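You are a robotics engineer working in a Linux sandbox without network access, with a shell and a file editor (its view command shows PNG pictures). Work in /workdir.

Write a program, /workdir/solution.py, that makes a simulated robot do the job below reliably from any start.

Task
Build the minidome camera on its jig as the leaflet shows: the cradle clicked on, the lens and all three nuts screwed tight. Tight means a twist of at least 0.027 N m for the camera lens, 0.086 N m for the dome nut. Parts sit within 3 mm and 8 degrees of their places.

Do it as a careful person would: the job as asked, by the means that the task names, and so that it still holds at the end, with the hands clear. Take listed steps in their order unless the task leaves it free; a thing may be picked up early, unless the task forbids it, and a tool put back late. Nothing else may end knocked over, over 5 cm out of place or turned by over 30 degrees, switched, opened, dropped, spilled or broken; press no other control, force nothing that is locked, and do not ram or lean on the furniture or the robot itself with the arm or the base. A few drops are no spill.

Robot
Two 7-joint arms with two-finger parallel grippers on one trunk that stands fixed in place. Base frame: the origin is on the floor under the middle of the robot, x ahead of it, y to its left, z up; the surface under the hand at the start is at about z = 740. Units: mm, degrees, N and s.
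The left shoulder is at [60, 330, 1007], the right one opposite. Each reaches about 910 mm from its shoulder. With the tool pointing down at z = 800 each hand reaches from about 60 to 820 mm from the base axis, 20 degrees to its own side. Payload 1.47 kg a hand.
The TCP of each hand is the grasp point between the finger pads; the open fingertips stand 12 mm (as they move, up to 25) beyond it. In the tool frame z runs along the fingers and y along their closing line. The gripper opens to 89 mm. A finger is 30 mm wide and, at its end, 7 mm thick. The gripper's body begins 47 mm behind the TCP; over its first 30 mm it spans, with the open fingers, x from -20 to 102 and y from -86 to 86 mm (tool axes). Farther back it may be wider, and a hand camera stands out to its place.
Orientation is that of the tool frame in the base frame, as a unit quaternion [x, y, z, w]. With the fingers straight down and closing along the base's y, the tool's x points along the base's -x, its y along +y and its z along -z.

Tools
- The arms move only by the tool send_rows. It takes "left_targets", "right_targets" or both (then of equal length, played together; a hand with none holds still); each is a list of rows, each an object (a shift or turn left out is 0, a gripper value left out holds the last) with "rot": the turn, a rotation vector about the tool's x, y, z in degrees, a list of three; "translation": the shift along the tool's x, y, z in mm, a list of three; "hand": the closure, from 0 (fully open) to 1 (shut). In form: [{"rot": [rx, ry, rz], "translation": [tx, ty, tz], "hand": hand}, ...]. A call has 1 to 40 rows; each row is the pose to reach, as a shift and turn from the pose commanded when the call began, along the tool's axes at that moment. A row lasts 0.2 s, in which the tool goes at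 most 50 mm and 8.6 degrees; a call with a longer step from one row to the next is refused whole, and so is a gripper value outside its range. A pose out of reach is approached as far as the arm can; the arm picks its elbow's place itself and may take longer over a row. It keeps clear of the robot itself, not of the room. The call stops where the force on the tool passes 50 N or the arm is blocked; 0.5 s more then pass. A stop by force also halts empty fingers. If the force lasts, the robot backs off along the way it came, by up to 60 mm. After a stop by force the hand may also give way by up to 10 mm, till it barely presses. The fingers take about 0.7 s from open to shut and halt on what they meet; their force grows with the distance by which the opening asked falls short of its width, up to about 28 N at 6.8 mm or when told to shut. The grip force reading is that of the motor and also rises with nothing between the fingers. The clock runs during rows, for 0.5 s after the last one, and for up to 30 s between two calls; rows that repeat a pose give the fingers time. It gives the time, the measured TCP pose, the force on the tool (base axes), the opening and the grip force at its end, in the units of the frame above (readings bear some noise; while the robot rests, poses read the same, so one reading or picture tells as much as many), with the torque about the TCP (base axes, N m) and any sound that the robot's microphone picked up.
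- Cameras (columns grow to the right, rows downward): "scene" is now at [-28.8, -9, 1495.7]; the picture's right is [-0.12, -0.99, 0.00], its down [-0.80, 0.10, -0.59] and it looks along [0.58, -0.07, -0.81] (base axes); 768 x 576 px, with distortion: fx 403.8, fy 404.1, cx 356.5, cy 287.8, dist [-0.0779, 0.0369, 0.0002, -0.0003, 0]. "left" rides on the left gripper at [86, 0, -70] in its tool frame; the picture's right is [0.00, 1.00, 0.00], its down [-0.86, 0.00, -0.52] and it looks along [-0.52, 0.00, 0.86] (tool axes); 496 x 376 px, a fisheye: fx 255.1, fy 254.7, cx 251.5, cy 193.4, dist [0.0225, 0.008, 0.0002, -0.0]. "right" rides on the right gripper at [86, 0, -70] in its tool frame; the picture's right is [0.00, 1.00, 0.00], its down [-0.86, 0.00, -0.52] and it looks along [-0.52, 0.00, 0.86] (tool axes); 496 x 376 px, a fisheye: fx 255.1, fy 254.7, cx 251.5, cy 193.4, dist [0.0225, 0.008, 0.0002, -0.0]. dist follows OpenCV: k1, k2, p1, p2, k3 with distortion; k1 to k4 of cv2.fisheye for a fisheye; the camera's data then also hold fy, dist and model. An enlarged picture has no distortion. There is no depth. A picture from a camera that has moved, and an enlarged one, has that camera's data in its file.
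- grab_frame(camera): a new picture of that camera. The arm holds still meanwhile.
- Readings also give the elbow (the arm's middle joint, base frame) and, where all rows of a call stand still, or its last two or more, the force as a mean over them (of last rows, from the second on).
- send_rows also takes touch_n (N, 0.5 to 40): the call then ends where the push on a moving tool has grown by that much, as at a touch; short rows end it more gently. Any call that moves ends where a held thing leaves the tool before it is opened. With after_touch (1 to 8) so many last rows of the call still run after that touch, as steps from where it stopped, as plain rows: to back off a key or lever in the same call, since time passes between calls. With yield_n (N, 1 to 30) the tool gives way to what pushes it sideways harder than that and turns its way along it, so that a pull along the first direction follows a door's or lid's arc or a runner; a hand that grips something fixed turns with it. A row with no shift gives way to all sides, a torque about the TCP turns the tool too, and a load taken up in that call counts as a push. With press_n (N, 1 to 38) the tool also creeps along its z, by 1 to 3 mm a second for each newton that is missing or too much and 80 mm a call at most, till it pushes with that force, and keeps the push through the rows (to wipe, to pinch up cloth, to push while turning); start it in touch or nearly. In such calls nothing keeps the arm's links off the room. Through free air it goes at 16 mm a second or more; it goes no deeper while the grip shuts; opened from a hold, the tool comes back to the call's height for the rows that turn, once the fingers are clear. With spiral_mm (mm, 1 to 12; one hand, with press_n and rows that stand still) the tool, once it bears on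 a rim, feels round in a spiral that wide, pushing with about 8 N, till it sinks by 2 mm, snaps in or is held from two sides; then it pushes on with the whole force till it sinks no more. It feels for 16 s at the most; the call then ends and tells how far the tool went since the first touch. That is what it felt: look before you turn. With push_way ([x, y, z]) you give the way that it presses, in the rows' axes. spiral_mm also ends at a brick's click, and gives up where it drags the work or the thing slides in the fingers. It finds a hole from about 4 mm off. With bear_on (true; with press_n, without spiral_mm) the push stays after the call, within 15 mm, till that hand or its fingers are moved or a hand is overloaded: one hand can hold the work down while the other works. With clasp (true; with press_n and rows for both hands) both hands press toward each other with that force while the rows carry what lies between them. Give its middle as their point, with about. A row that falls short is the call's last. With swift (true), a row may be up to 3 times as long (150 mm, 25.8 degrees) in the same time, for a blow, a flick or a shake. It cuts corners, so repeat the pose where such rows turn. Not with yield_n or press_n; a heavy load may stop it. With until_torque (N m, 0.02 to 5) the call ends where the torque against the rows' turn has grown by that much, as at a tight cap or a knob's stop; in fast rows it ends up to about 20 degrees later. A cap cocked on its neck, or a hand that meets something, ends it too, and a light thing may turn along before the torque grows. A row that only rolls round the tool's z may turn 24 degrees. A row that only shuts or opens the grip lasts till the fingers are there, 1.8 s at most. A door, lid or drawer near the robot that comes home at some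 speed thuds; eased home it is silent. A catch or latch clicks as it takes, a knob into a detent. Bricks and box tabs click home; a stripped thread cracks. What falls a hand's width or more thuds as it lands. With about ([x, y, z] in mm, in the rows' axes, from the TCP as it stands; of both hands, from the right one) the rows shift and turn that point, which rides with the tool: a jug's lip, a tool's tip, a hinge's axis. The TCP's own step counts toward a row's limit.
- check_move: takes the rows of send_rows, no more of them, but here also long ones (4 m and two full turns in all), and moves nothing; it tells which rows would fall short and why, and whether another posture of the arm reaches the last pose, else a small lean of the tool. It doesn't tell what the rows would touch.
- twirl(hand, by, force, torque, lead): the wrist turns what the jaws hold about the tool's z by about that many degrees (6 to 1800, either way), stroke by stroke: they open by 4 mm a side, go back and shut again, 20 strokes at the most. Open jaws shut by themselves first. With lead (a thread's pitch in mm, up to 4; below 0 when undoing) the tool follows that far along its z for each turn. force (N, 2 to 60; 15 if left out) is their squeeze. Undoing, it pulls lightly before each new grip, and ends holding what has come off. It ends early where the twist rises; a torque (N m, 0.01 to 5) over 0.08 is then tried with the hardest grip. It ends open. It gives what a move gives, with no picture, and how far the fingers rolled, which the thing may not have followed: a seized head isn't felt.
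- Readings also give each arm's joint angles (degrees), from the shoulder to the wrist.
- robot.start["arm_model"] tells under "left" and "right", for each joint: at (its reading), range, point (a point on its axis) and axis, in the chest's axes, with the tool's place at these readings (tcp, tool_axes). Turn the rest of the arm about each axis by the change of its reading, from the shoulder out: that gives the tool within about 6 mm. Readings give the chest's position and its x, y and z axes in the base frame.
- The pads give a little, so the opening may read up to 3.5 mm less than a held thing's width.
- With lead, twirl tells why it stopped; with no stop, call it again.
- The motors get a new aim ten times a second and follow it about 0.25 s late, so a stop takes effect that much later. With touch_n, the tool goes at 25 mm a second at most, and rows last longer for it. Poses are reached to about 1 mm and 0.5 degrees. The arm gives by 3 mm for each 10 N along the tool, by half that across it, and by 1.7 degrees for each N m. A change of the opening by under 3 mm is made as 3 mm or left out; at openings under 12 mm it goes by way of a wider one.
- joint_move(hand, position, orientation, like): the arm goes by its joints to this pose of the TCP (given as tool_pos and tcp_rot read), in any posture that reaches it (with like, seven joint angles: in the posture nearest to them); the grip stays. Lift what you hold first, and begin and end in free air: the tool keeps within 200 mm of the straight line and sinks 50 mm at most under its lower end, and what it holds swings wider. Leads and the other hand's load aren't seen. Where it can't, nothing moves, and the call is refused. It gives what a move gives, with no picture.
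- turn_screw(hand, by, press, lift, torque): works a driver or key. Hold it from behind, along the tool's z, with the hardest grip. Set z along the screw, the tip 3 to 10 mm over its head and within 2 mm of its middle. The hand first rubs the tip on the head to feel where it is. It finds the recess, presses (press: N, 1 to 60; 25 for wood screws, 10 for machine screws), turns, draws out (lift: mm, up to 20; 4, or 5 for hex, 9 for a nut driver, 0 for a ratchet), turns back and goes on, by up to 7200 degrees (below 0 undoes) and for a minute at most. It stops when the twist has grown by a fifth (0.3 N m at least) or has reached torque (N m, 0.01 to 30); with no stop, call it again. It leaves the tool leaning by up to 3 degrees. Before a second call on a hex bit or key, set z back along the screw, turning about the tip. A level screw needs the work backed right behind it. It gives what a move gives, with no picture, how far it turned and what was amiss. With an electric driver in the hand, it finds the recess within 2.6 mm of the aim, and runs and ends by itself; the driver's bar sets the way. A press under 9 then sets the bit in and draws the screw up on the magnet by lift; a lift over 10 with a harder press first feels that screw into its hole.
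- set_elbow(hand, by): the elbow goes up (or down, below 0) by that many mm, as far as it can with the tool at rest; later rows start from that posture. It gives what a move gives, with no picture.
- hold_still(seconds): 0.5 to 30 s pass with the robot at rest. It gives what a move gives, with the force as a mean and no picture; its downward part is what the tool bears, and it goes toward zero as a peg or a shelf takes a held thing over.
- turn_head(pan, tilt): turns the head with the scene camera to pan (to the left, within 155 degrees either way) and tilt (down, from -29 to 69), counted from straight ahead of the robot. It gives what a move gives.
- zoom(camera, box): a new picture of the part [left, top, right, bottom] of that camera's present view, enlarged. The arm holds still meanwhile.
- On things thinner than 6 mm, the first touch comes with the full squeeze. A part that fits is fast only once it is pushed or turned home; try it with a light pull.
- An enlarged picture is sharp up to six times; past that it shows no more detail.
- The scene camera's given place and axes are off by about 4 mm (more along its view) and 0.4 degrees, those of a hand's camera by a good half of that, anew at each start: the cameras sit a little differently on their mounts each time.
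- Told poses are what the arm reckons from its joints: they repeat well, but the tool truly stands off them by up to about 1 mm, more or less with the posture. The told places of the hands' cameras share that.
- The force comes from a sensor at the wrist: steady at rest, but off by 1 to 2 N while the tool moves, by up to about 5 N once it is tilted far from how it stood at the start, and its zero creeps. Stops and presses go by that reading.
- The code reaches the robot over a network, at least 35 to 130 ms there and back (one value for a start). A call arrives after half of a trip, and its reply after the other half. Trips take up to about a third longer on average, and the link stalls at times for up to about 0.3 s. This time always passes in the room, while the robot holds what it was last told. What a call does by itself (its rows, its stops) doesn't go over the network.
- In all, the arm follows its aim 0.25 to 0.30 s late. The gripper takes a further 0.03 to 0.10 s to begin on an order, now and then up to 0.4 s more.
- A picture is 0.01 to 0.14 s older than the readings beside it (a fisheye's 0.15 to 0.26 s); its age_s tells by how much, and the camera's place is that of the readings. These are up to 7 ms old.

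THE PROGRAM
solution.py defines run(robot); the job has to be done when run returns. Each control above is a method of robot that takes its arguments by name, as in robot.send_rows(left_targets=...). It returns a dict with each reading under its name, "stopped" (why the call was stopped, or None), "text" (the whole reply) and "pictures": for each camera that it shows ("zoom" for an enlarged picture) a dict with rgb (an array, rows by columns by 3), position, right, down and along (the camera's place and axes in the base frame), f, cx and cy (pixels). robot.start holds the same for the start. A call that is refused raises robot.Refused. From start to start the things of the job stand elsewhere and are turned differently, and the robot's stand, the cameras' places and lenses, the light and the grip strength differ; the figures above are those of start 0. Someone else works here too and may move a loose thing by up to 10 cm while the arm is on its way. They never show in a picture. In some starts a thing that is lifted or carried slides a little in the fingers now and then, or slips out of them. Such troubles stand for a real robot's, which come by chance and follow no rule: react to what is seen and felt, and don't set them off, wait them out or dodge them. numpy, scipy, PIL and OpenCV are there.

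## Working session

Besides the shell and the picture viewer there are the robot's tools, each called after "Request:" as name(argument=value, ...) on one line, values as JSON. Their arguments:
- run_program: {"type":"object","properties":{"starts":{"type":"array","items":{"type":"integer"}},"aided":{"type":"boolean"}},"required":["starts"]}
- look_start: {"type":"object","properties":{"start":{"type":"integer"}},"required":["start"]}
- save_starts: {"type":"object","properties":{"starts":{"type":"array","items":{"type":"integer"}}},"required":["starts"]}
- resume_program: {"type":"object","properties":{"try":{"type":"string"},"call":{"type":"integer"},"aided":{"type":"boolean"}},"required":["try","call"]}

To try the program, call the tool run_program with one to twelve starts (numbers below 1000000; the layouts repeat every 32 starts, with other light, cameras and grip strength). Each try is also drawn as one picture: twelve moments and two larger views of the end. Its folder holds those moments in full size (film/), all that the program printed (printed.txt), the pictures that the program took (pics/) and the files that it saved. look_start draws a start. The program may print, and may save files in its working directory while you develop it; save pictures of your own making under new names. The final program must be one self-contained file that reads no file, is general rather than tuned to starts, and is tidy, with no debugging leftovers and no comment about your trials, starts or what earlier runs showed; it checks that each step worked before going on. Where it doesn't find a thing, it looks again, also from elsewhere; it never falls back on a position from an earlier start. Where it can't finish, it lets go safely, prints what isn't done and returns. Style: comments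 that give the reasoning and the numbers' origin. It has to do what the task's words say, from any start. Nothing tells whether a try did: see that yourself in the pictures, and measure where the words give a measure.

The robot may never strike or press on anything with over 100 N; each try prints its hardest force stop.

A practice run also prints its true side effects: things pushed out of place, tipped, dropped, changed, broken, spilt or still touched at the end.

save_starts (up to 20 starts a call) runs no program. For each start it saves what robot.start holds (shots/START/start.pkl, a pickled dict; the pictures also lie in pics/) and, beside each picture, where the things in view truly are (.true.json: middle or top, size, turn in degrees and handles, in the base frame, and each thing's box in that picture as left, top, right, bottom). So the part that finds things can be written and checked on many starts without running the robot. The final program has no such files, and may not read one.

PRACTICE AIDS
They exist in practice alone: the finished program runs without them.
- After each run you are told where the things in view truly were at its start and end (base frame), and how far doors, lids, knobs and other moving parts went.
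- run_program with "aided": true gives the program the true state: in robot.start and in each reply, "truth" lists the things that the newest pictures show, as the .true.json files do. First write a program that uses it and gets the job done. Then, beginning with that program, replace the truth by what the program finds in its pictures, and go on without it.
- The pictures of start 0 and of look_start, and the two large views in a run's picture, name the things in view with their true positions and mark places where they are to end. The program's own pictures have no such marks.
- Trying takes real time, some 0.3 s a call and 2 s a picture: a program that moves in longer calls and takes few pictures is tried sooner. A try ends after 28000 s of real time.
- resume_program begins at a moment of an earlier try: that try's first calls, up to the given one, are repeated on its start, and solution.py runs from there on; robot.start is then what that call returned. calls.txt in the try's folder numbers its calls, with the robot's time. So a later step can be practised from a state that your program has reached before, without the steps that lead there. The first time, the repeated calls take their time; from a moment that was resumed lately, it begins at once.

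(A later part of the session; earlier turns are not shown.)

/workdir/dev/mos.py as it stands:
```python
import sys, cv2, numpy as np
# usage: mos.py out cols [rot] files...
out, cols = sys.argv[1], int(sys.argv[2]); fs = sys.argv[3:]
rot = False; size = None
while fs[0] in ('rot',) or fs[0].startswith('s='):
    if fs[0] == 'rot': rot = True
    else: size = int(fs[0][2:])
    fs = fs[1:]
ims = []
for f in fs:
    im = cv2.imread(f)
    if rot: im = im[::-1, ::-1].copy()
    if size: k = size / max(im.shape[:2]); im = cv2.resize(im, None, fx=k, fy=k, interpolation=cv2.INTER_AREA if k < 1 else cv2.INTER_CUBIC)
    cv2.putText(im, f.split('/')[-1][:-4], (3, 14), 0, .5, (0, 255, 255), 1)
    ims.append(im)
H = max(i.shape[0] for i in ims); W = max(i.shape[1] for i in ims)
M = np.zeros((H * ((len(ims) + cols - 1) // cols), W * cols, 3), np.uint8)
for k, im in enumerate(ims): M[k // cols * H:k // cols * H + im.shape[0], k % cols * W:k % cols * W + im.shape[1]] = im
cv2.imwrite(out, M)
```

```bash
cd /workdir; sed -n '/DROP sealing/,$p' runs/042_start41/log.txt | cut -c1-170 | head -75
```

```text
   DROP sealing ring at [676.    15.46 797.  ] 6 9
  101   173s l 10 rows hand 1.00  -> [643.8, -2.7, 822.9] F[0.1, 0.2, 0.0] Tz0.000 w0.0/23 
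Trouble: dropped on purpose
  102   174s l 1 rows hand 0.93  -> [643.8, -2.7, 822.9] F[0.1, 0.1, -0.1] Tz0.010 w6.0/0 
  103   176s l 1 rows  -> [643.6, -3.0, 863.0] F[0.0, 0.1, 0.1] Tz0.000 w6.0/0 
  104   180s l joint_move  dq 1 -> [350.4, 330.3, 1180.3] F[-0.2, 0.1, 0.1] Tz0.000 w6.0/0 
  105   181s r turn_head {'pan': -8.0, 'tilt': 50} -> [350.0, -305.2, 1179.8] F[0.4, -0.4, 0.1] Tz-0.010 w88.7/0 
   stock cover(722,-195) board(636,236) ir(610,-359) nut(616,-275) nut(771,-74) nut(587,-197) cradle(566,285) block(572,183) hood(800,-295) lens(682,-287) ring?(676,39)  
  115   189s l joint_move  dq 2 -> [676.6, 39.4, 882.6] F[0.0, -0.1, 0.1] Tz0.000 w6.0/0 
  116   192s l 1 rows hand 0.00  -> [676.6, 39.4, 882.6] F[0.0, -0.1, 0.2] Tz0.010 w88.7/0 
      see 117 ring loose ok ASKEW 17.1 [683.73  41.59 752.05] moved [ 7.47  2.71  0.05 -0.  ] | L 0.55 z-3.6 F 0.55 z-5.0 l2.8 S 0.86 z-0.2 l17.1 | 0.8s
   plan left tilt 0 0.1s yaw 30 -> 30 goal [480.  60. 740.] [  13.   35.    3.   88.   18.   52. -145.] 
  118   198s l joint_move  dq 1 -> [662.0, 109.0, 862.2] F[0.2, 0.0, 0.2] Tz-0.010 w88.7/0 
  119   200s l 1 rows hand 0.76  -> [662.0, 108.9, 862.1] F[0.2, -0.1, 0.2] Tz-0.010 w21.6/0 
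      see 120 ring loose ok ASKEW 17.0 [685.11  42.44 751.97] moved [ 1.37  0.85 -0.08 -0.36] | L 0.81 z-0.9 F 0.79 z+0.1 l1.2 | 0.2s
  121   202s l 4 rows  -> [666.5, 84.2, 777.9] F[0.3, -0.2, 0.1] Tz-0.010 w21.6/0 
      see 122 ring loose ok ASKEW 17.0 [684.99  42.45 751.98] moved [-0.12  0.01  0.01  0.1 ] | L 0.81 z-0.1 F 0.83 z-0.0 l0.4 | 0.1s
  123   203s l 1 rows  -> [666.4, 81.8, 773.8] F[0.2, 0.0, 0.2] Tz-0.010 w21.6/0 
  124   204s l 3 rows {'touch_n': 6} -> [666.3, 80.5, 770.4] F[0.2, 0.1, 0.6] Tz-0.010 w21.6/0 stopped in row 3 (left hand): TOUCH
  125   206s l 2 rows {'touch_n': 6} -> [666.6, 80.2, 770.3] F[-1.6, 1.6, 4.8] Tz0.020 w21.9/1 
  126   207s l 1 rows hand 0.89  -> [666.8, 79.8, 768.7] F[-0.7, 1.3, 3.5] Tz0.010 w10.0/0 
  127   208s l 2 rows {'touch_n': 3} -> [666.9, 79.7, 768.6] F[-1.3, 1.7, 4.4] Tz0.000 w10.0/1 
  128   210s l 3 rows hand 1.00  -> [666.9, 79.6, 768.5] F[-1.1, 1.9, 4.3] Tz-0.030 w7.1/20 
  129   211s l 11 rows  -> [656.1, 80.7, 805.6] F[0.3, 0.2, 0.1] Tz-0.030 w0.0/0 stopped in row 3 (left hand): the held thing left the tool; the commanded pose is now the
Trouble: stopped in row 3 (left hand): the held thing left the tool; the commanded pose is now the measured one
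  130   212s l 1 rows hand 0.93  -> [656.0, 80.7, 806.0] F[0.3, 0.1, 0.0] Tz-0.020 w6.0/0 
  131   213s l 2 rows  -> [655.5, 80.5, 865.2] F[0.1, 0.1, -0.2] Tz0.000 w6.0/0 
  132   218s l joint_move  dq 1 -> [349.7, 330.0, 1179.5] F[0.2, 0.1, -0.1] Tz0.010 w6.0/0 
  133   219s r turn_head {'pan': -8.0, 'tilt': 50} -> [350.0, -305.2, 1179.8] F[0.1, -0.4, -0.6] Tz-0.010 w88.7/0 
   stock cover(722,-195) board(636,236) ir(610,-359) nut(616,-275) nut(771,-74) nut(587,-197) cradle(566,285) block(572,183) hood(800,-295) lens(682,-287) ring?(681,41)  
  143   229s l joint_move  dq 1 -> [680.9, 40.2, 881.7] F[-0.4, 0.1, 0.1] Tz-0.010 w6.0/0 
  144   230s l 1 rows hand 0.00  -> [680.9, 40.2, 881.9] F[-0.1, 0.0, 0.1] Tz0.000 w88.7/0 
      see 145 ring loose ok ASKEW 15.4 [685.77  42.81 750.89] moved [ 4.57  2.29 -1.11 -0.  ] | L 0.42 z-2.9 F 0.44 z-5.8 l2.5 S 0.51 z+5.7 l11.1 S 0.65 z+2.2 l15.4 S 0.3
   plan left tilt 0 0.1s yaw -150 -> -150 goal [480.  60. 740.] [14. 36.  2. 85. 16. 55. 37.] 
  146   240s l joint_move  dq 1 -> [666.1, 107.0, 862.7] F[0.2, -0.1, 0.0] Tz-0.010 w88.7/0 
  147   242s l 1 rows hand 0.76  -> [666.1, 106.8, 862.7] F[0.2, 0.0, 0.1] Tz-0.010 w21.2/0 
      see 148 ring loose ok ASKEW 17.6 [684.32  40.17 752.38] moved [-1.44 -2.64  1.49 -0.22] | L 0.73 z+2.8 F 0.87 z+1.8 l2.3 | 0.2s
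  149   243s l 4 rows  -> [665.8, 81.8, 778.2] F[0.2, 0.1, 0.0] Tz-0.010 w21.2/0 
      see 150 ring loose ok ASKEW 17.9 [684.28  40.29 752.61] moved [-0.05  0.12  0.23 -0.02] | L 0.89 z+0.5 F 0.90 z+0.5 l0.3 | 0.1s
  151   245s l 1 rows  -> [666.1, 81.0, 773.5] F[0.2, 0.0, 0.3] Tz-0.010 w21.2/0 
  152   246s l 3 rows {'touch_n': 6} -> [666.0, 79.5, 770.7] F[0.0, 0.5, 0.7] Tz-0.010 w21.6/0 stopped in row 3 (left hand): TOUCH
  153   247s l 2 rows {'touch_n': 6} -> [666.3, 79.2, 770.7] F[-0.2, 0.3, 0.6] Tz0.000 w21.6/0 stopped in row 2 (left hand): TOUCH
Trouble: the fingers met something at the sealing ring
  154   248s l 1 rows hand 0.69  -> [666.6, 78.9, 771.4] F[0.6, -0.7, 1.3] Tz-0.020 w27.2/0 
  155   250s l 3 rows  -> [666.2, 79.3, 865.9] F[0.4, 0.0, 0.2] Tz-0.020 w27.5/0 
  156   252s l joint_move  dq 0 -> [349.7, 330.0, 1180.4] F[0.0, 0.0, -0.1] Tz-0.010 w27.5/0 
  157   253s r turn_head {'pan': -8.0, 'tilt': 50} -> [350.0, -305.2, 1179.8] F[0.3, -0.2, -0.2] Tz-0.020 w88.7/0 
   stock cover(722,-195) board(636,236) ir(610,-359) nut(616,-275) nut(587,-197) nut(771,-74) cradle(566,285) block(572,183) hood(800,-295) lens(682,-287) ring?(681,40)  
  167   261s l joint_move  dq 1 -> [681.5, 40.4, 882.1] F[0.0, -0.1, -0.2] Tz0.000 w27.5/0 
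  168   262s l 1 rows hand 0.00  -> [681.5, 40.6, 882.1] F[0.0, 0.1, 0.0] Tz0.000 w88.7/0 
      see 169 ring loose ok ASKEW 17.5 [684.46  40.78 752.31] moved [3.26 0.3  0.31 0.  ] | L 0.37 z-5.8 F 0.41 z-8.2 l2.9 S 0.50 z+3.1 l9.5 S 0.79 z+0.1 l17.5 | 2.7s
   plan left tilt 0 0.1s yaw 165 -> 105 goal [480.  60. 740.] [ 12.  42.   3.  76.  18.  58. -10.] 
  170   267s l joint_move  dq 1 -> [692.8, 111.4, 862.2] F[0.3, 0.2, 0.2] Tz-0.010 w88.7/0 
  171   268s l 1 rows hand 0.76  -> [693.9, 112.3, 861.7] F[0.4, 0.0, -0.1] Tz-0.020 w21.6/0 
      see 172 ring loose ok ASKEW 17.6 [684.1   40.67 752.37] moved [-0.35 -0.11  0.07 -0.09] | L 0.83 z+0.5 F 0.82 z+0.3 l0.3 | 0.2s
  173   270s l 4 rows  -> [693.5, 86.0, 776.9] F[0.3, 0.0, 0.1] Tz-0.010 w21.6/0 
      see 174 ring loose ok ASKEW 17.7 [684.13  41.02 752.45] moved [ 0.03  0.35  0.08 -0.08] | L 0.86 z+0.1 F 0.88 z+0.1 l0.3 | 0.1s
  175   271s l 1 rows  -> [693.5, 84.7, 772.2] F[0.1, 0.0, 0.1] Tz0.000 w21.6/0 
  176   272s l 3 rows {'touch_n': 6} -> [694.1, 83.6, 770.0] F[0.6, -0.2, 0.4] Tz-0.020 w21.6/0 stopped in row 3 (left hand): TOUCH
  177   274s l 3 rows {'touch_n': 6} -> [695.1, 83.2, 770.1] F[0.7, -0.4, 0.3] Tz-0.020 w21.6/0 stopped in row 3 (left hand): TOUCH
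  178   275s l 3 rows {'touch_n': 6} -> [695.2, 83.1, 770.1] F[0.3, -0.2, 0.9] Tz-0.020 w21.6/0 stopped in row 3 (left hand): TOUCH
Trouble: the fingers met something at the sealing ring
  179   276s l 1 rows hand 0.69  -> [695.3, 82.8, 770.8] F[0.2, -1.0, 1.6] Tz-0.010 w27.2/0 
  180   278s l 3 rows  -> [695.0, 83.3, 864.7] F[0.3, -0.1, 0.0] Tz-0.020 w27.5/0 
  181   281s l joint_move  dq 1 -> [349.4, 329.8, 1179.2] F[0.0, 0.1, 0.3] Tz0.000 w27.5/0 
  182   282s r turn_head {'pan': -8.0, 'tilt': 50} -> [350.0, -305.0, 1179.8] F[0.1, -0.1, -0.1] Tz-0.010 w88.7/0 
   stock cover(722,-195) board(636,236) ir(610,-359) nut(616,-275) nut(771,-74) nut(587,-197) cradle(566,285) block(572,183) hood(800,-295) lens(682,-287) ring?(683,32)  
  192   291s l joint_move  dq 1 -> [683.2, 33.4, 882.2] F[-0.1, 0.1, -0.2] Tz0.000 w27.5/0 
  193   293s l 1 rows hand 0.00  -> [682.9, 32.0, 881.9] F[0.1, 0.2, -0.1] Tz0.000 w88.7/0 
      see 194 ring loose ok ASKEW 17.5 [684.37  39.93 752.34] moved [ 1.87  7.81  0.34 -0.  ] | L 0.53 z-5.7 F 0.55 z-5.3 l3.4 S 0.87 z+0.0 l17.5 | 0.9s
   plan left tilt 0 0.1s yaw 15 -> 15 goal [480.  60. 740.] [  12.   37.    3.   85.   18.   54. -161.] 
  195   300s l joint_move  dq 1 -> [672.9, 111.8, 861.0] F[0.3, 0.0, -0.4] Tz-0.010 w88.7/0 
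  196   301s l 1 rows hand 0.76  -> [672.9, 111.9, 861.1] F[0.3, 0.0, -0.2] Tz-0.020 w21.2/0 
      see 197 ring loose ok ASKEW 17.6 [685.42  40.51 752.41] moved [ 1.04  0.57  0.07 -0.23] | L 0.86 z-0.3 F 0.84 z+0.3 l0.8 | 0.2s
  198   303s l 4 rows  -> [675.4, 85.3, 776.7] F[0.3, -0.1, -0.1] Tz-0.010 w21.2/0 
```

```bash
cd /workdir; sed -n '/DROP dome nut at .649/,$p' runs/042_start47/log.txt | grep -vE "^ +[0-9]+ +[0-9]+s " | cut -c1-210 | sed 's/moved \[[^]]*\]//' | head -64
```

```text
   DROP dome nut at [649.19 -77.52 837.  ] 13 20
Trouble: dropped on purpose
   stock nut(549,-258) nut(798,34) nut(636,-170)  wall -485
   plan right tilt 0 0.1s yaw -75 -> 0 goal [701.5  -39.26 773.9 ] [  8.  11.  -0. 120.   0.  49. -96.] 
      see 482 nut loose ok [ 549.07 -257.62  740.  ]  | L 0.80 z+0.5 F 0.81 z+0.5 l0.0 | 0.1s
      see 484 nut loose ok [ 549.26 -257.95  740.  ]  | L 0.86 z+0.3 F 0.85 z+0.3 l0.1 | 0.1s
      see 489 nut held ok [701.62 -39.37 797.9 ]  | L 0.82 z+0.4 F 0.78 z+0.3 l0.2 | 0.1s
      sight 489 closed [648.79 -37.93 752.  ]  rise 1.24 sup 0.57
      lowered to 4.6
      see 496 nut set ok [702.71 -38.55 778.4 ]  | L 0.77 z+0.3 F 0.77 z+0.3 l0.0 | 0.2s
== screw nut False after call 497 t 662 real 839
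== mount nut after call 497 t 662 real 839
   plan left tilt 24 0.1s yaw 165 -> 120 goal [621.95   8.93 773.9 ] [24. 48. -1. 72. -4. 36. 10.] 
      see 501 nut loose ok [796.91  34.7  740.  ]  | L 0.97 z+1.2 F 0.97 z+1.2 l0.4 | 0.1s
      see 503 nut loose ok [797.21  34.5  740.  ]  | L 0.84 z+2.0 F 0.83 z+2.0 l0.1 | 0.1s
   DROP dome nut at [709.58  21.72 781.  ] 5 10
Trouble: dropped on purpose
   stock nut(636,-170) nut(743,27)  wall -485
   plan right tilt 0 0.1s yaw 105 -> 120 goal [621.95   8.93 773.9 ] [16. 30. -0. 93.  0. 58. 91.] 
      see 523 nut loose ok [ 638.77 -171.26  740.  ]  | L 0.70 z-2.7 F 0.71 z-3.2 l0.8 S 0.72 z-3.2 l0.8 S 0.74 z-3.3 l0.8 S 0.43 z+8.4 l87.2 S 0.67 z+14.6 l179.0 | 1.3s
      see 525 nut loose ok [ 639.11 -172.25  740.  ]  | L 0.60 z-3.4 F 0.65 z-3.6 l0.6 S 0.64 z-3.6 l0.6 S 0.55 z+0.2 l6.0 S 0.42 z+9.5 l90.4 S 0.67 z+15.2 l178.7 | 1.4s
      see 530 nut held ok ASKEW 0.5 [620.89  11.48 793.31]  | L 0.59 z-4.1 F 0.61 z-4.1 l0.4 S 0.51 z+1.4 l5.8 | 0.3s
      sight 530 closed [647.97 -37.22 752.  ]  rise 0.35 sup 0.45
      lowered to -2.0
      see 536 nut set ok ASKEW 8.8 [620.48   7.55 774.67]  | L 0.16 z+3.8 F 0.18 z+3.1 l2.0 S 0.53 z-3.7 l8.8 | 0.9s
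   plan left tilt 0 0.1s yaw 121 -> 61 goal [520.  60. 740.] [ 34.  49.  -1.  54.  -6.  83. -25.] 
      see 541 nut loose ok ASKEW 12.1 [621.74   7.36 776.13]  | L 0.55 z+1.2 F 0.66 z+1.5 l4.5 S 0.47 z-4.1 l8.4 S 0.57 z+1.5 l9.4 S 0.51 z+7.4 l61.9 S 0.71 z+13.8 l171.8 | 4.0s
      see 543 nut loose MISSING ASKEW 12.1 [621.74   7.36 776.13]  | L 0.38 z-0.5 F 0.44 z-0.7 l1.2 S 0.41 z-0.3 l11.6 S 0.46 z+1.2 l41.0 S 0.39 z+6.9 l77.1 S 0.46 z+14.7 l167.7 | 4.5s
Trouble: the dome nut is not where it was
   stock nut(743,27) MISSING wall -484
   plan left tilt 8 0.1s yaw -179 -> 121 goal [620.25   9.13 773.9 ] [26. 59. -1. 45. -3. 69. 27.] 
      see 559 nut loose MISSING [743.38  26.74 740.  ]  | L 0.38 z-4.0 F 0.40 z-4.1 l0.5 S 0.39 z+16.5 l0.7 S 0.49 z-2.0 l10.4 S 0.59 z+40.8 l68.9 S 0.41 z+11.7 l174.5 | 2.7s
Trouble: the dome nut is not where it was
   stock nut?(743,27) MISSING wall -485
      see 574 nut loose ok ASKEW 91.0 [734.74  26.46 748.7 ]  | L 0.51 z+1.1 F 0.50 z+0.4 l1.4 S 0.53 z+2.8 l3.5 S 0.60 z-0.2 l32.8 S 0.92 z+10.5 l91.0 | 3.2s
   plan left tilt 99 0.1s yaw -173 -> 135 goal [515.05  64.95 748.73] [26. 59. -1. 44. -4. 70. 34.] 
      see 577 nut loose ok ASKEW 90.3 [734.78  26.19 748.56]  | L 0.78 z+1.8 F 0.84 z+1.2 l0.9 | 0.2s
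      see 579 nut loose ok ASKEW 90.3 [734.32  25.97 748.54]  | L 0.82 z+2.2 F 0.83 z+2.1 l0.1 | 0.3s
Trouble: the fingers met something at the dome nut
   stock nut?(743,27) MISSING wall -485
      see 598 nut loose ok ASKEW 89.3 [735.04  26.15 748.43]  | L 0.77 z-1.1 F 0.81 z+1.0 l1.1 | 0.2s
   plan left tilt 97 0.1s yaw -173 -> 135 goal [515.05  64.95 748.43] [26. 60. -1. 44. -4. 70. 34.] 
      see 601 nut loose ok ASKEW 90.3 [734.73  26.16 748.55]  | L 0.69 z-1.1 F 0.83 z+1.1 l1.1 | 0.2s
   plan left tilt 98 0.1s yaw -173 -> 135 goal [515.05  64.95 748.55] [26. 59. -1. 44. -4. 69. 34.] 
      see 604 nut loose ok ASKEW 90.2 [734.79  26.15 748.53]  | L 0.85 z+0.5 F 0.86 z+0.2 l0.1 | 0.2s
      see 606 nut loose ok ASKEW 90.3 [734.43  25.77 748.55]  | L 0.81 z+1.5 F 0.83 z+1.5 l0.1 | 0.3s
Trouble: the fingers met something at the dome nut
   stock nut?(743,27) MISSING wall -485
      see 625 nut loose ok ASKEW 90.6 [734.96  26.52 748.63]  | L 0.82 z+0.2 F 0.84 z+0.4 l0.4 | 0.2s
   plan left tilt 99 0.1s yaw -173 -> -135 goal [515.05  55.05 748.63] [26. 59. -1. 44. -4. 70. 34.] 
      see 628 nut loose ok ASKEW 90.1 [734.88  26.29 748.51]  | L 0.86 z+0.9 F 0.87 z-0.7 l0.6 | 0.2s
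      see 630 nut loose ok ASKEW 90.2 [734.21  25.56 748.54]  | L 0.83 z+2.5 F 0.83 z+2.5 l0.1 | 0.3s
Trouble: the fingers met something at the dome nut
   stock nut?(743,27) MISSING wall -485
      see 649 nut loose ok ASKEW 90.2 [734.69  26.19 748.52]  | L 0.88 z+0.6 F 0.88 z+0.6 l0.1 | 0.2s
   plan left tilt 98 0.1s yaw -173 -> 180 goal [513.    60.   748.52] [26. 59. -1. 45. -4. 69. 34.] 
      see 652 nut loose ok ASKEW 90.3 [734.97  26.07 748.55]  | L 0.84 z+0.3 F 0.84 z+0.9 l0.1 | 0.3s
      see 654 nut loose ok ASKEW 90.3 [734.66  25.99 748.55]  | L 0.82 z+1.5 F 0.82 z+1.5 l0.0 | 0.3s
Trouble: the fingers met something at the dome nut
   stock nut?(743,27) MISSING wall -485
      see 673 nut loose ok ASKEW 90.2 [734.83  26.1  748.53]  | L 0.88 z+0.0 F 0.88 z+0.0 l0.1 | 0.2s
   plan left tilt 98 0.1s yaw -173 -> 180 goal [513.    60.   748.53] [26. 59. -1. 44. -4. 70. 34.] 
      see 676 nut loose ok ASKEW 90.2 [734.79  26.18 748.53]  | L 0.87 z+0.1 F 0.86 z+0.3 l0.1 | 0.3s
      see 678 nut loose ok ASKEW 90.2 [734.4   25.64 748.54]  | L 0.79 z+2.0 F 0.79 z+2.0 l0.1 | 0.3s
```

```bash
cd /workdir; sed -n '/DROP dome nut at .702.13/,$p' runs/042_start32/log.txt | grep -vE "^ +[0-9]+ +[0-9]+s " | cut -c1-190 | sed 's/moved \[[^]]*\]//' | head -48
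```

```text
   DROP dome nut at [702.13 -38.96 797.5 ] 15 15
Trouble: dropped on purpose
   stock nut?(706,-141) nut(578,-159) nut(702,-91)  wall -482
   plan right tilt 0 0.0s yaw 150 -> 180 goal [702.13 -38.96 773.9 ] [20. 50.  0. 57.  0. 73. 51.] 
      see 511 nut loose MISSING [701.52 -90.53 752.  ]  | L 0.31 z-6.7 F 0.37 z-10.7 l3.5 S 0.45 z+72.1 l5.9 S 0.52 z+76.0 l32.5 S 0.54 z+85.8 l110.4 S 0.38 z+2.6 l176.7 |
Trouble: the dome nut is not where it was
   stock nut?(706,-141) nut(578,-159) nut?(702,-90)  wall -482
      see 526 nut loose ok [ 705.34 -141.3   740.  ]  | L 0.48 z-2.4 F 0.54 z-1.9 l6.9 S 0.96 z-12.0 l0.5 | 1.0s
   plan right tilt 0 0.1s yaw 90 -> 180 goal [702.13 -38.96 773.9 ] [ 16.  47.   0.  65.   0.  69. 106.] 
      see 529 nut loose ok [ 705.67 -139.89  740.  ]  | L 0.92 z+1.1 F 0.91 z+1.1 l0.3 | 0.2s
      see 531 nut loose ok [ 705.65 -139.33  740.  ]  | L 0.87 z+1.1 F 0.85 z+1.0 l0.3 | 0.1s
Trouble: stopped in row 16 (right hand): the held thing left the tool; the commanded pose is now the measured one
   stock nut(578,-159) nut(797,-85) nut(725,-100)  wall -481
   plan right tilt 0 0.1s yaw 0 -> 0 goal [702.13 -38.96 773.9 ] [  18.   20.   -0.  107.    0.   53. -162.] 
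      see 551 nut loose ok [ 577.58 -159.2   740.  ]  | L 0.79 z+0.1 F 0.80 z+0.1 l0.2 | 0.1s
      see 553 nut loose ok [ 577.82 -158.76  740.  ]  | L 0.81 z+0.4 F 0.81 z+0.4 l0.2 | 0.1s
      see 558 nut held ok [702.55 -39.08 797.4 ]  | L 0.81 z+0.4 F 0.81 z+0.3 l0.3 | 0.1s
      sight 558 closed [650.12 -39.07 752.  ]  rise 1.41 sup 0.58
      lowered to 4.9
      see 565 nut set ok [703.94 -39.4  778.4 ]  | L 0.85 z+0.8 F 0.85 z+0.8 l0.2 | 0.2s
== screw nut False after call 566 t 797 real 1027
== mount nut after call 566 t 797 real 1027
   plan right tilt 16 0.3s yaw -150 -> -60 goal [623.     7.62 773.9 ] [ 16.  53.   1.  59.   3.  53. -15.] 
      see 569 nut loose ok ASKEW 90.0 [791.42 -92.19 748.46]  | L 0.40 z+2.7 F 0.42 z+3.0 l0.5 S 0.38 z+5.3 l2.0 S 0.43 z+9.6 l25.0 S 0.82 z+9.6 l90.0 | 1.1s
   plan right tilt 106 0.0s yaw -134 -> -135 goal [ 655.05 -224.95  748.48] [ 14.  55.   2.  55.   8.  57. -34.] 
      see 572 nut loose ok ASKEW 90.0 [791.67 -92.62 748.48]  | L 0.84 z+0.9 F 0.84 z+1.0 l0.0 | 0.1s
   plan right tilt 106 0.0s yaw -134 -> -135 goal [ 655.05 -224.95  748.48] [ 14.  55.   2.  54.   8.  57. -34.] 
      see 575 nut loose ok ASKEW 90.1 [791.65 -92.59 748.5 ]  | L 0.84 z+0.6 F 0.84 z+0.6 l0.1 | 0.1s
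   plan right tilt 106 0.0s yaw -134 -> -135 goal [ 655.05 -224.95  748.5 ] [ 14.  55.   2.  55.   8.  57. -34.] 
      see 578 nut loose ok ASKEW 90.0 [791.66 -92.58 748.49]  | L 0.83 z+0.5 F 0.83 z+0.5 l0.0 | 0.1s
      see 580 nut loose ok ASKEW 90.0 [791.86 -92.86 748.49]  | L 0.82 z+1.5 F 0.82 z+1.5 l0.0 | 0.1s
   plan right tilt 114 0.0s yaw -134 -> -135 goal [ 655.05 -224.95  748.49] [ 11.  47.   5.  74.  14.  40. -42.] 
      see 584 nut loose ok ASKEW 90.0 [791.46 -91.91 748.49]  | L 0.85 z-0.0 F 0.78 z+0.4 l0.7 | 0.1s
      see 586 nut loose ok ASKEW 90.1 [791.71 -92.52 748.5 ]  | L 0.77 z+1.1 F 0.77 z+1.1 l0.1 | 0.1s
      lowered to -0.1
Trouble: no way to take the dome nut
   stock nut?(725,-100) nut(660,-218)  wall -481
   plan right tilt 0 0.1s yaw 105 -> 120 goal [623.     7.62 773.9 ] [11. 32.  0. 89.  0. 59. 85.] 
      see 616 nut loose ok ASKEW 89.9 [ 655.56 -223.89  748.46]  | L 0.36 z-0.7 F 0.36 z-2.0 l2.7 S 0.38 z+10.0 l3.4 S 0.50 z-9.5 l10.7 S 0.78 z+8.5 l89.9 | 1.
   plan right tilt 75 0.2s yaw -135 -> 135 goal [ 652.68 -272.68  742.04] [ 16.  55.  -1.  49.  -7.  89. -29.] 
      see 619 nut loose ok ASKEW 90.3 [ 655.08 -224.77  748.54]  | L 0.79 z+0.1 F 0.79 z+0.6 l0.4 | 0.1s
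      see 621 nut loose ok ASKEW 90.3 [ 655.02 -225.29  748.54]  | L 0.83 z+0.7 F 0.74 z+0.4 l0.5 | 0.1s
      lowered to 0.9
   stock nut(651,-272) nut?(725,-100)  wall -481
   plan right tilt 0 0.1s yaw 90 -> 120 goal [623.     7.62 773.9 ] [ 6. 29. -0. 94.  0. 57. 95.] 
      see 647 nut loose ok [ 650.92 -271.67  740.  ]  | L 0.88 z+1.0 F 0.88 z+0.9 l0.5 | 0.1s
      see 649 nut loose ok [ 650.94 -270.95  740.  ]  | L 0.87 z+0.7 F 0.88 z+0.6 l0.2 | 0.1s
      see 654 nut held ok [622.48   7.97 797.7 ]  | L 0.83 z+0.2 F 0.83 z+0.1 l0.3 | 0.1s
```

```bash
cd /workdir; sed -n '/see 654 nut held/,$p' runs/042_start32/log.txt | grep -vE "^ +[0-9]+ +[0-9]+s " | cut -c1-150 | sed 's/moved \[[^]]*\]//' | sed -n '5,36p'; grep -A7 "see 579 nut" runs/042_start47/log.txt | cut -c1-160
```

```text
== screw nut False after call 662 t 916 real 1185
== mount nut after call 662 t 916 real 1185
   stock nut?(725,-100)  wall -482
      see 676 nut loose ok ASKEW 90.5 [ 708.5  -103.83  760.58]  | L 0.47 z+1.6 F 0.46 z+2.7 l4.4 S 0.54 z+7.0 l5.0
   plan right tilt 90 0.0s yaw -139 -> 180 goal [ 653.  -220.   748.6] [ 19.  53.  -0.  52.   0.  75. -21.] 
      see 679 nut loose ok ASKEW 90.4 [ 708.56 -104.03  760.57]  | L 0.85 z+1.0 F 0.85 z+1.0 l0.1 | 0.2s
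      see 681 nut loose ok ASKEW 90.2 [ 708.59 -104.25  760.53]  | L 0.80 z+0.9 F 0.80 z+0.9 l0.2 | 0.3s
      lowered to 0.1
   stock nut(660,-219)  wall -482
   plan right tilt 0 0.1s yaw -165 -> -120 goal [622.24 -84.81 773.9 ] [10. 32. -0. 89.  0. 59. -5.] 
      see 707 nut loose ok ASKEW 90.3 [ 653.38 -219.99  748.54]  | L 0.40 z-0.0 F 0.52 z+1.4 l5.6 S 0.52 z+1.5 l5.6 S 0
   plan right tilt 90 0.0s yaw 180 -> 180 goal [ 653.   -220.    748.57] [10. 32. -0. 89.  0. 59. 10.] 
      see 710 nut loose ok ASKEW 90.3 [ 653.33 -220.08  748.58]  | L 0.87 z+0.7 F 0.87 z+0.8 l0.0 | 0.1s
      see 712 nut loose ok ASKEW 90.2 [ 653.31 -220.23  748.55]  | L 0.84 z+0.3 F 0.84 z+0.3 l0.1 | 0.1s
      lowered to -0.2
   stock nut(663,-220)  wall -482
   plan right tilt 0 0.1s yaw -165 -> -120 goal [622.24 -84.81 773.9 ] [10. 33. -0. 88.  0. 60. -5.] 
      see 738 nut loose ok ASKEW 90.3 [ 654.05 -220.42  748.53]  | L 0.44 z-0.9 F 0.49 z+1.3 l4.2 S 0.53 z+1.7 l5.7 S 0
   plan right tilt 90 0.0s yaw 180 -> 180 goal [ 653.   -220.    748.57] [10. 32. -0. 89.  0. 59. 10.] 
      see 741 nut loose ok ASKEW 90.3 [ 654.01 -220.16  748.57]  | L 0.87 z+0.4 F 0.87 z+0.4 l0.0 | 0.1s
      see 743 nut loose ok ASKEW 90.3 [ 654.31 -220.28  748.56]  | L 0.84 z+0.2 F 0.84 z+0.2 l0.1 | 0.1s
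      lowered to -0.2
   stock nut(660,-219)  wall -482
   plan right tilt 0 0.1s yaw -165 -> -120 goal [622.24 -84.81 773.9 ] [10. 32. -0. 89.  0. 59. -5.] 
      see 769 nut loose ok ASKEW 90.3 [ 653.1  -220.05  748.54]  | L 0.45 z-1.6 F 0.45 z-1.8 l2.1 S 0.48 z+1.2 l5.7 S 0
   plan right tilt 90 0.0s yaw 180 -> 180 goal [ 653.   -220.    748.58] [10. 32. -0. 89.  0. 59. 10.] 
      see 772 nut loose ok ASKEW 90.3 [ 653.24 -219.82  748.57]  | L 0.87 z+0.4 F 0.87 z+0.4 l0.0 | 0.1s
      see 774 nut loose ok ASKEW 90.2 [ 653.1  -219.95  748.55]  | L 0.82 z+0.8 F 0.83 z+0.7 l0.1 | 0.1s
      lowered to -0.0
   stock nut(662,-220)  wall -482
   plan right tilt 0 0.1s yaw -165 -> -120 goal [622.24 -84.81 773.9 ] [10. 32. -0. 88.  0. 59. -5.] 
      see 800 nut loose ok ASKEW 90.4 [ 653.75 -220.45  748.54]  | L 0.41 z-1.4 F 0.50 z+1.3 l5.9 S 0.46 z+1.3 l6.0 S 0
      see 579 nut loose ok ASKEW 90.3 [734.32  25.97 748.54] moved [-0.46 -0.22 -0.02 -0.08] | L 0.82 z+2.2 F 0.83 z+2.1 l0.1 | 0.3s
  580   768s l 1 rows  -> [740.5, 26.2, 781.6] F[0.2, 0.7, -0.1] Tz-0.010 w30.7/0 
  581   770s l 4 rows {'touch_n': 6} -> [740.5, 26.4, 779.4] F[-0.8, 1.0, 1.0] Tz0.010 w30.7/1 stopped in row 3 (left hand): TOUCH
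  582   771s l 4 rows {'touch_n': 6} -> [740.5, 26.3, 779.4] F[-0.7, 1.6, 0.9] Tz0.000 w30.7/1 stopped in row 3 (left hand): TOUCH
Trouble: the fingers met something at the dome nut
  583   772s l 1 rows hand 0.59  -> [740.6, 26.2, 779.4] F[0.1, 0.4, -0.1] Tz0.000 w36.9/0 
  584   773s l 2 rows  -> [740.4, 26.6, 865.0] F[-0.1, 0.6, -0.6] Tz-0.010 w36.9/0 
  585   775s l joint_move  dq 1 -> [350.4, 330.4, 1180.3] F[0.1, 0.4, 0.1] Tz0.000 w36.9/0 
```

```bash
cd /workdir; python3 dev/mos.py pics/a.png 3 s=480 runs/042_start47/o523.jpg runs/042_start47/o525.jpg runs/042_start47/o579.jpg runs/042_start47/o536.jpg runs/042_start32/o511.jpg runs/042_start41/o150.jpg
```

```text
(no output)
```

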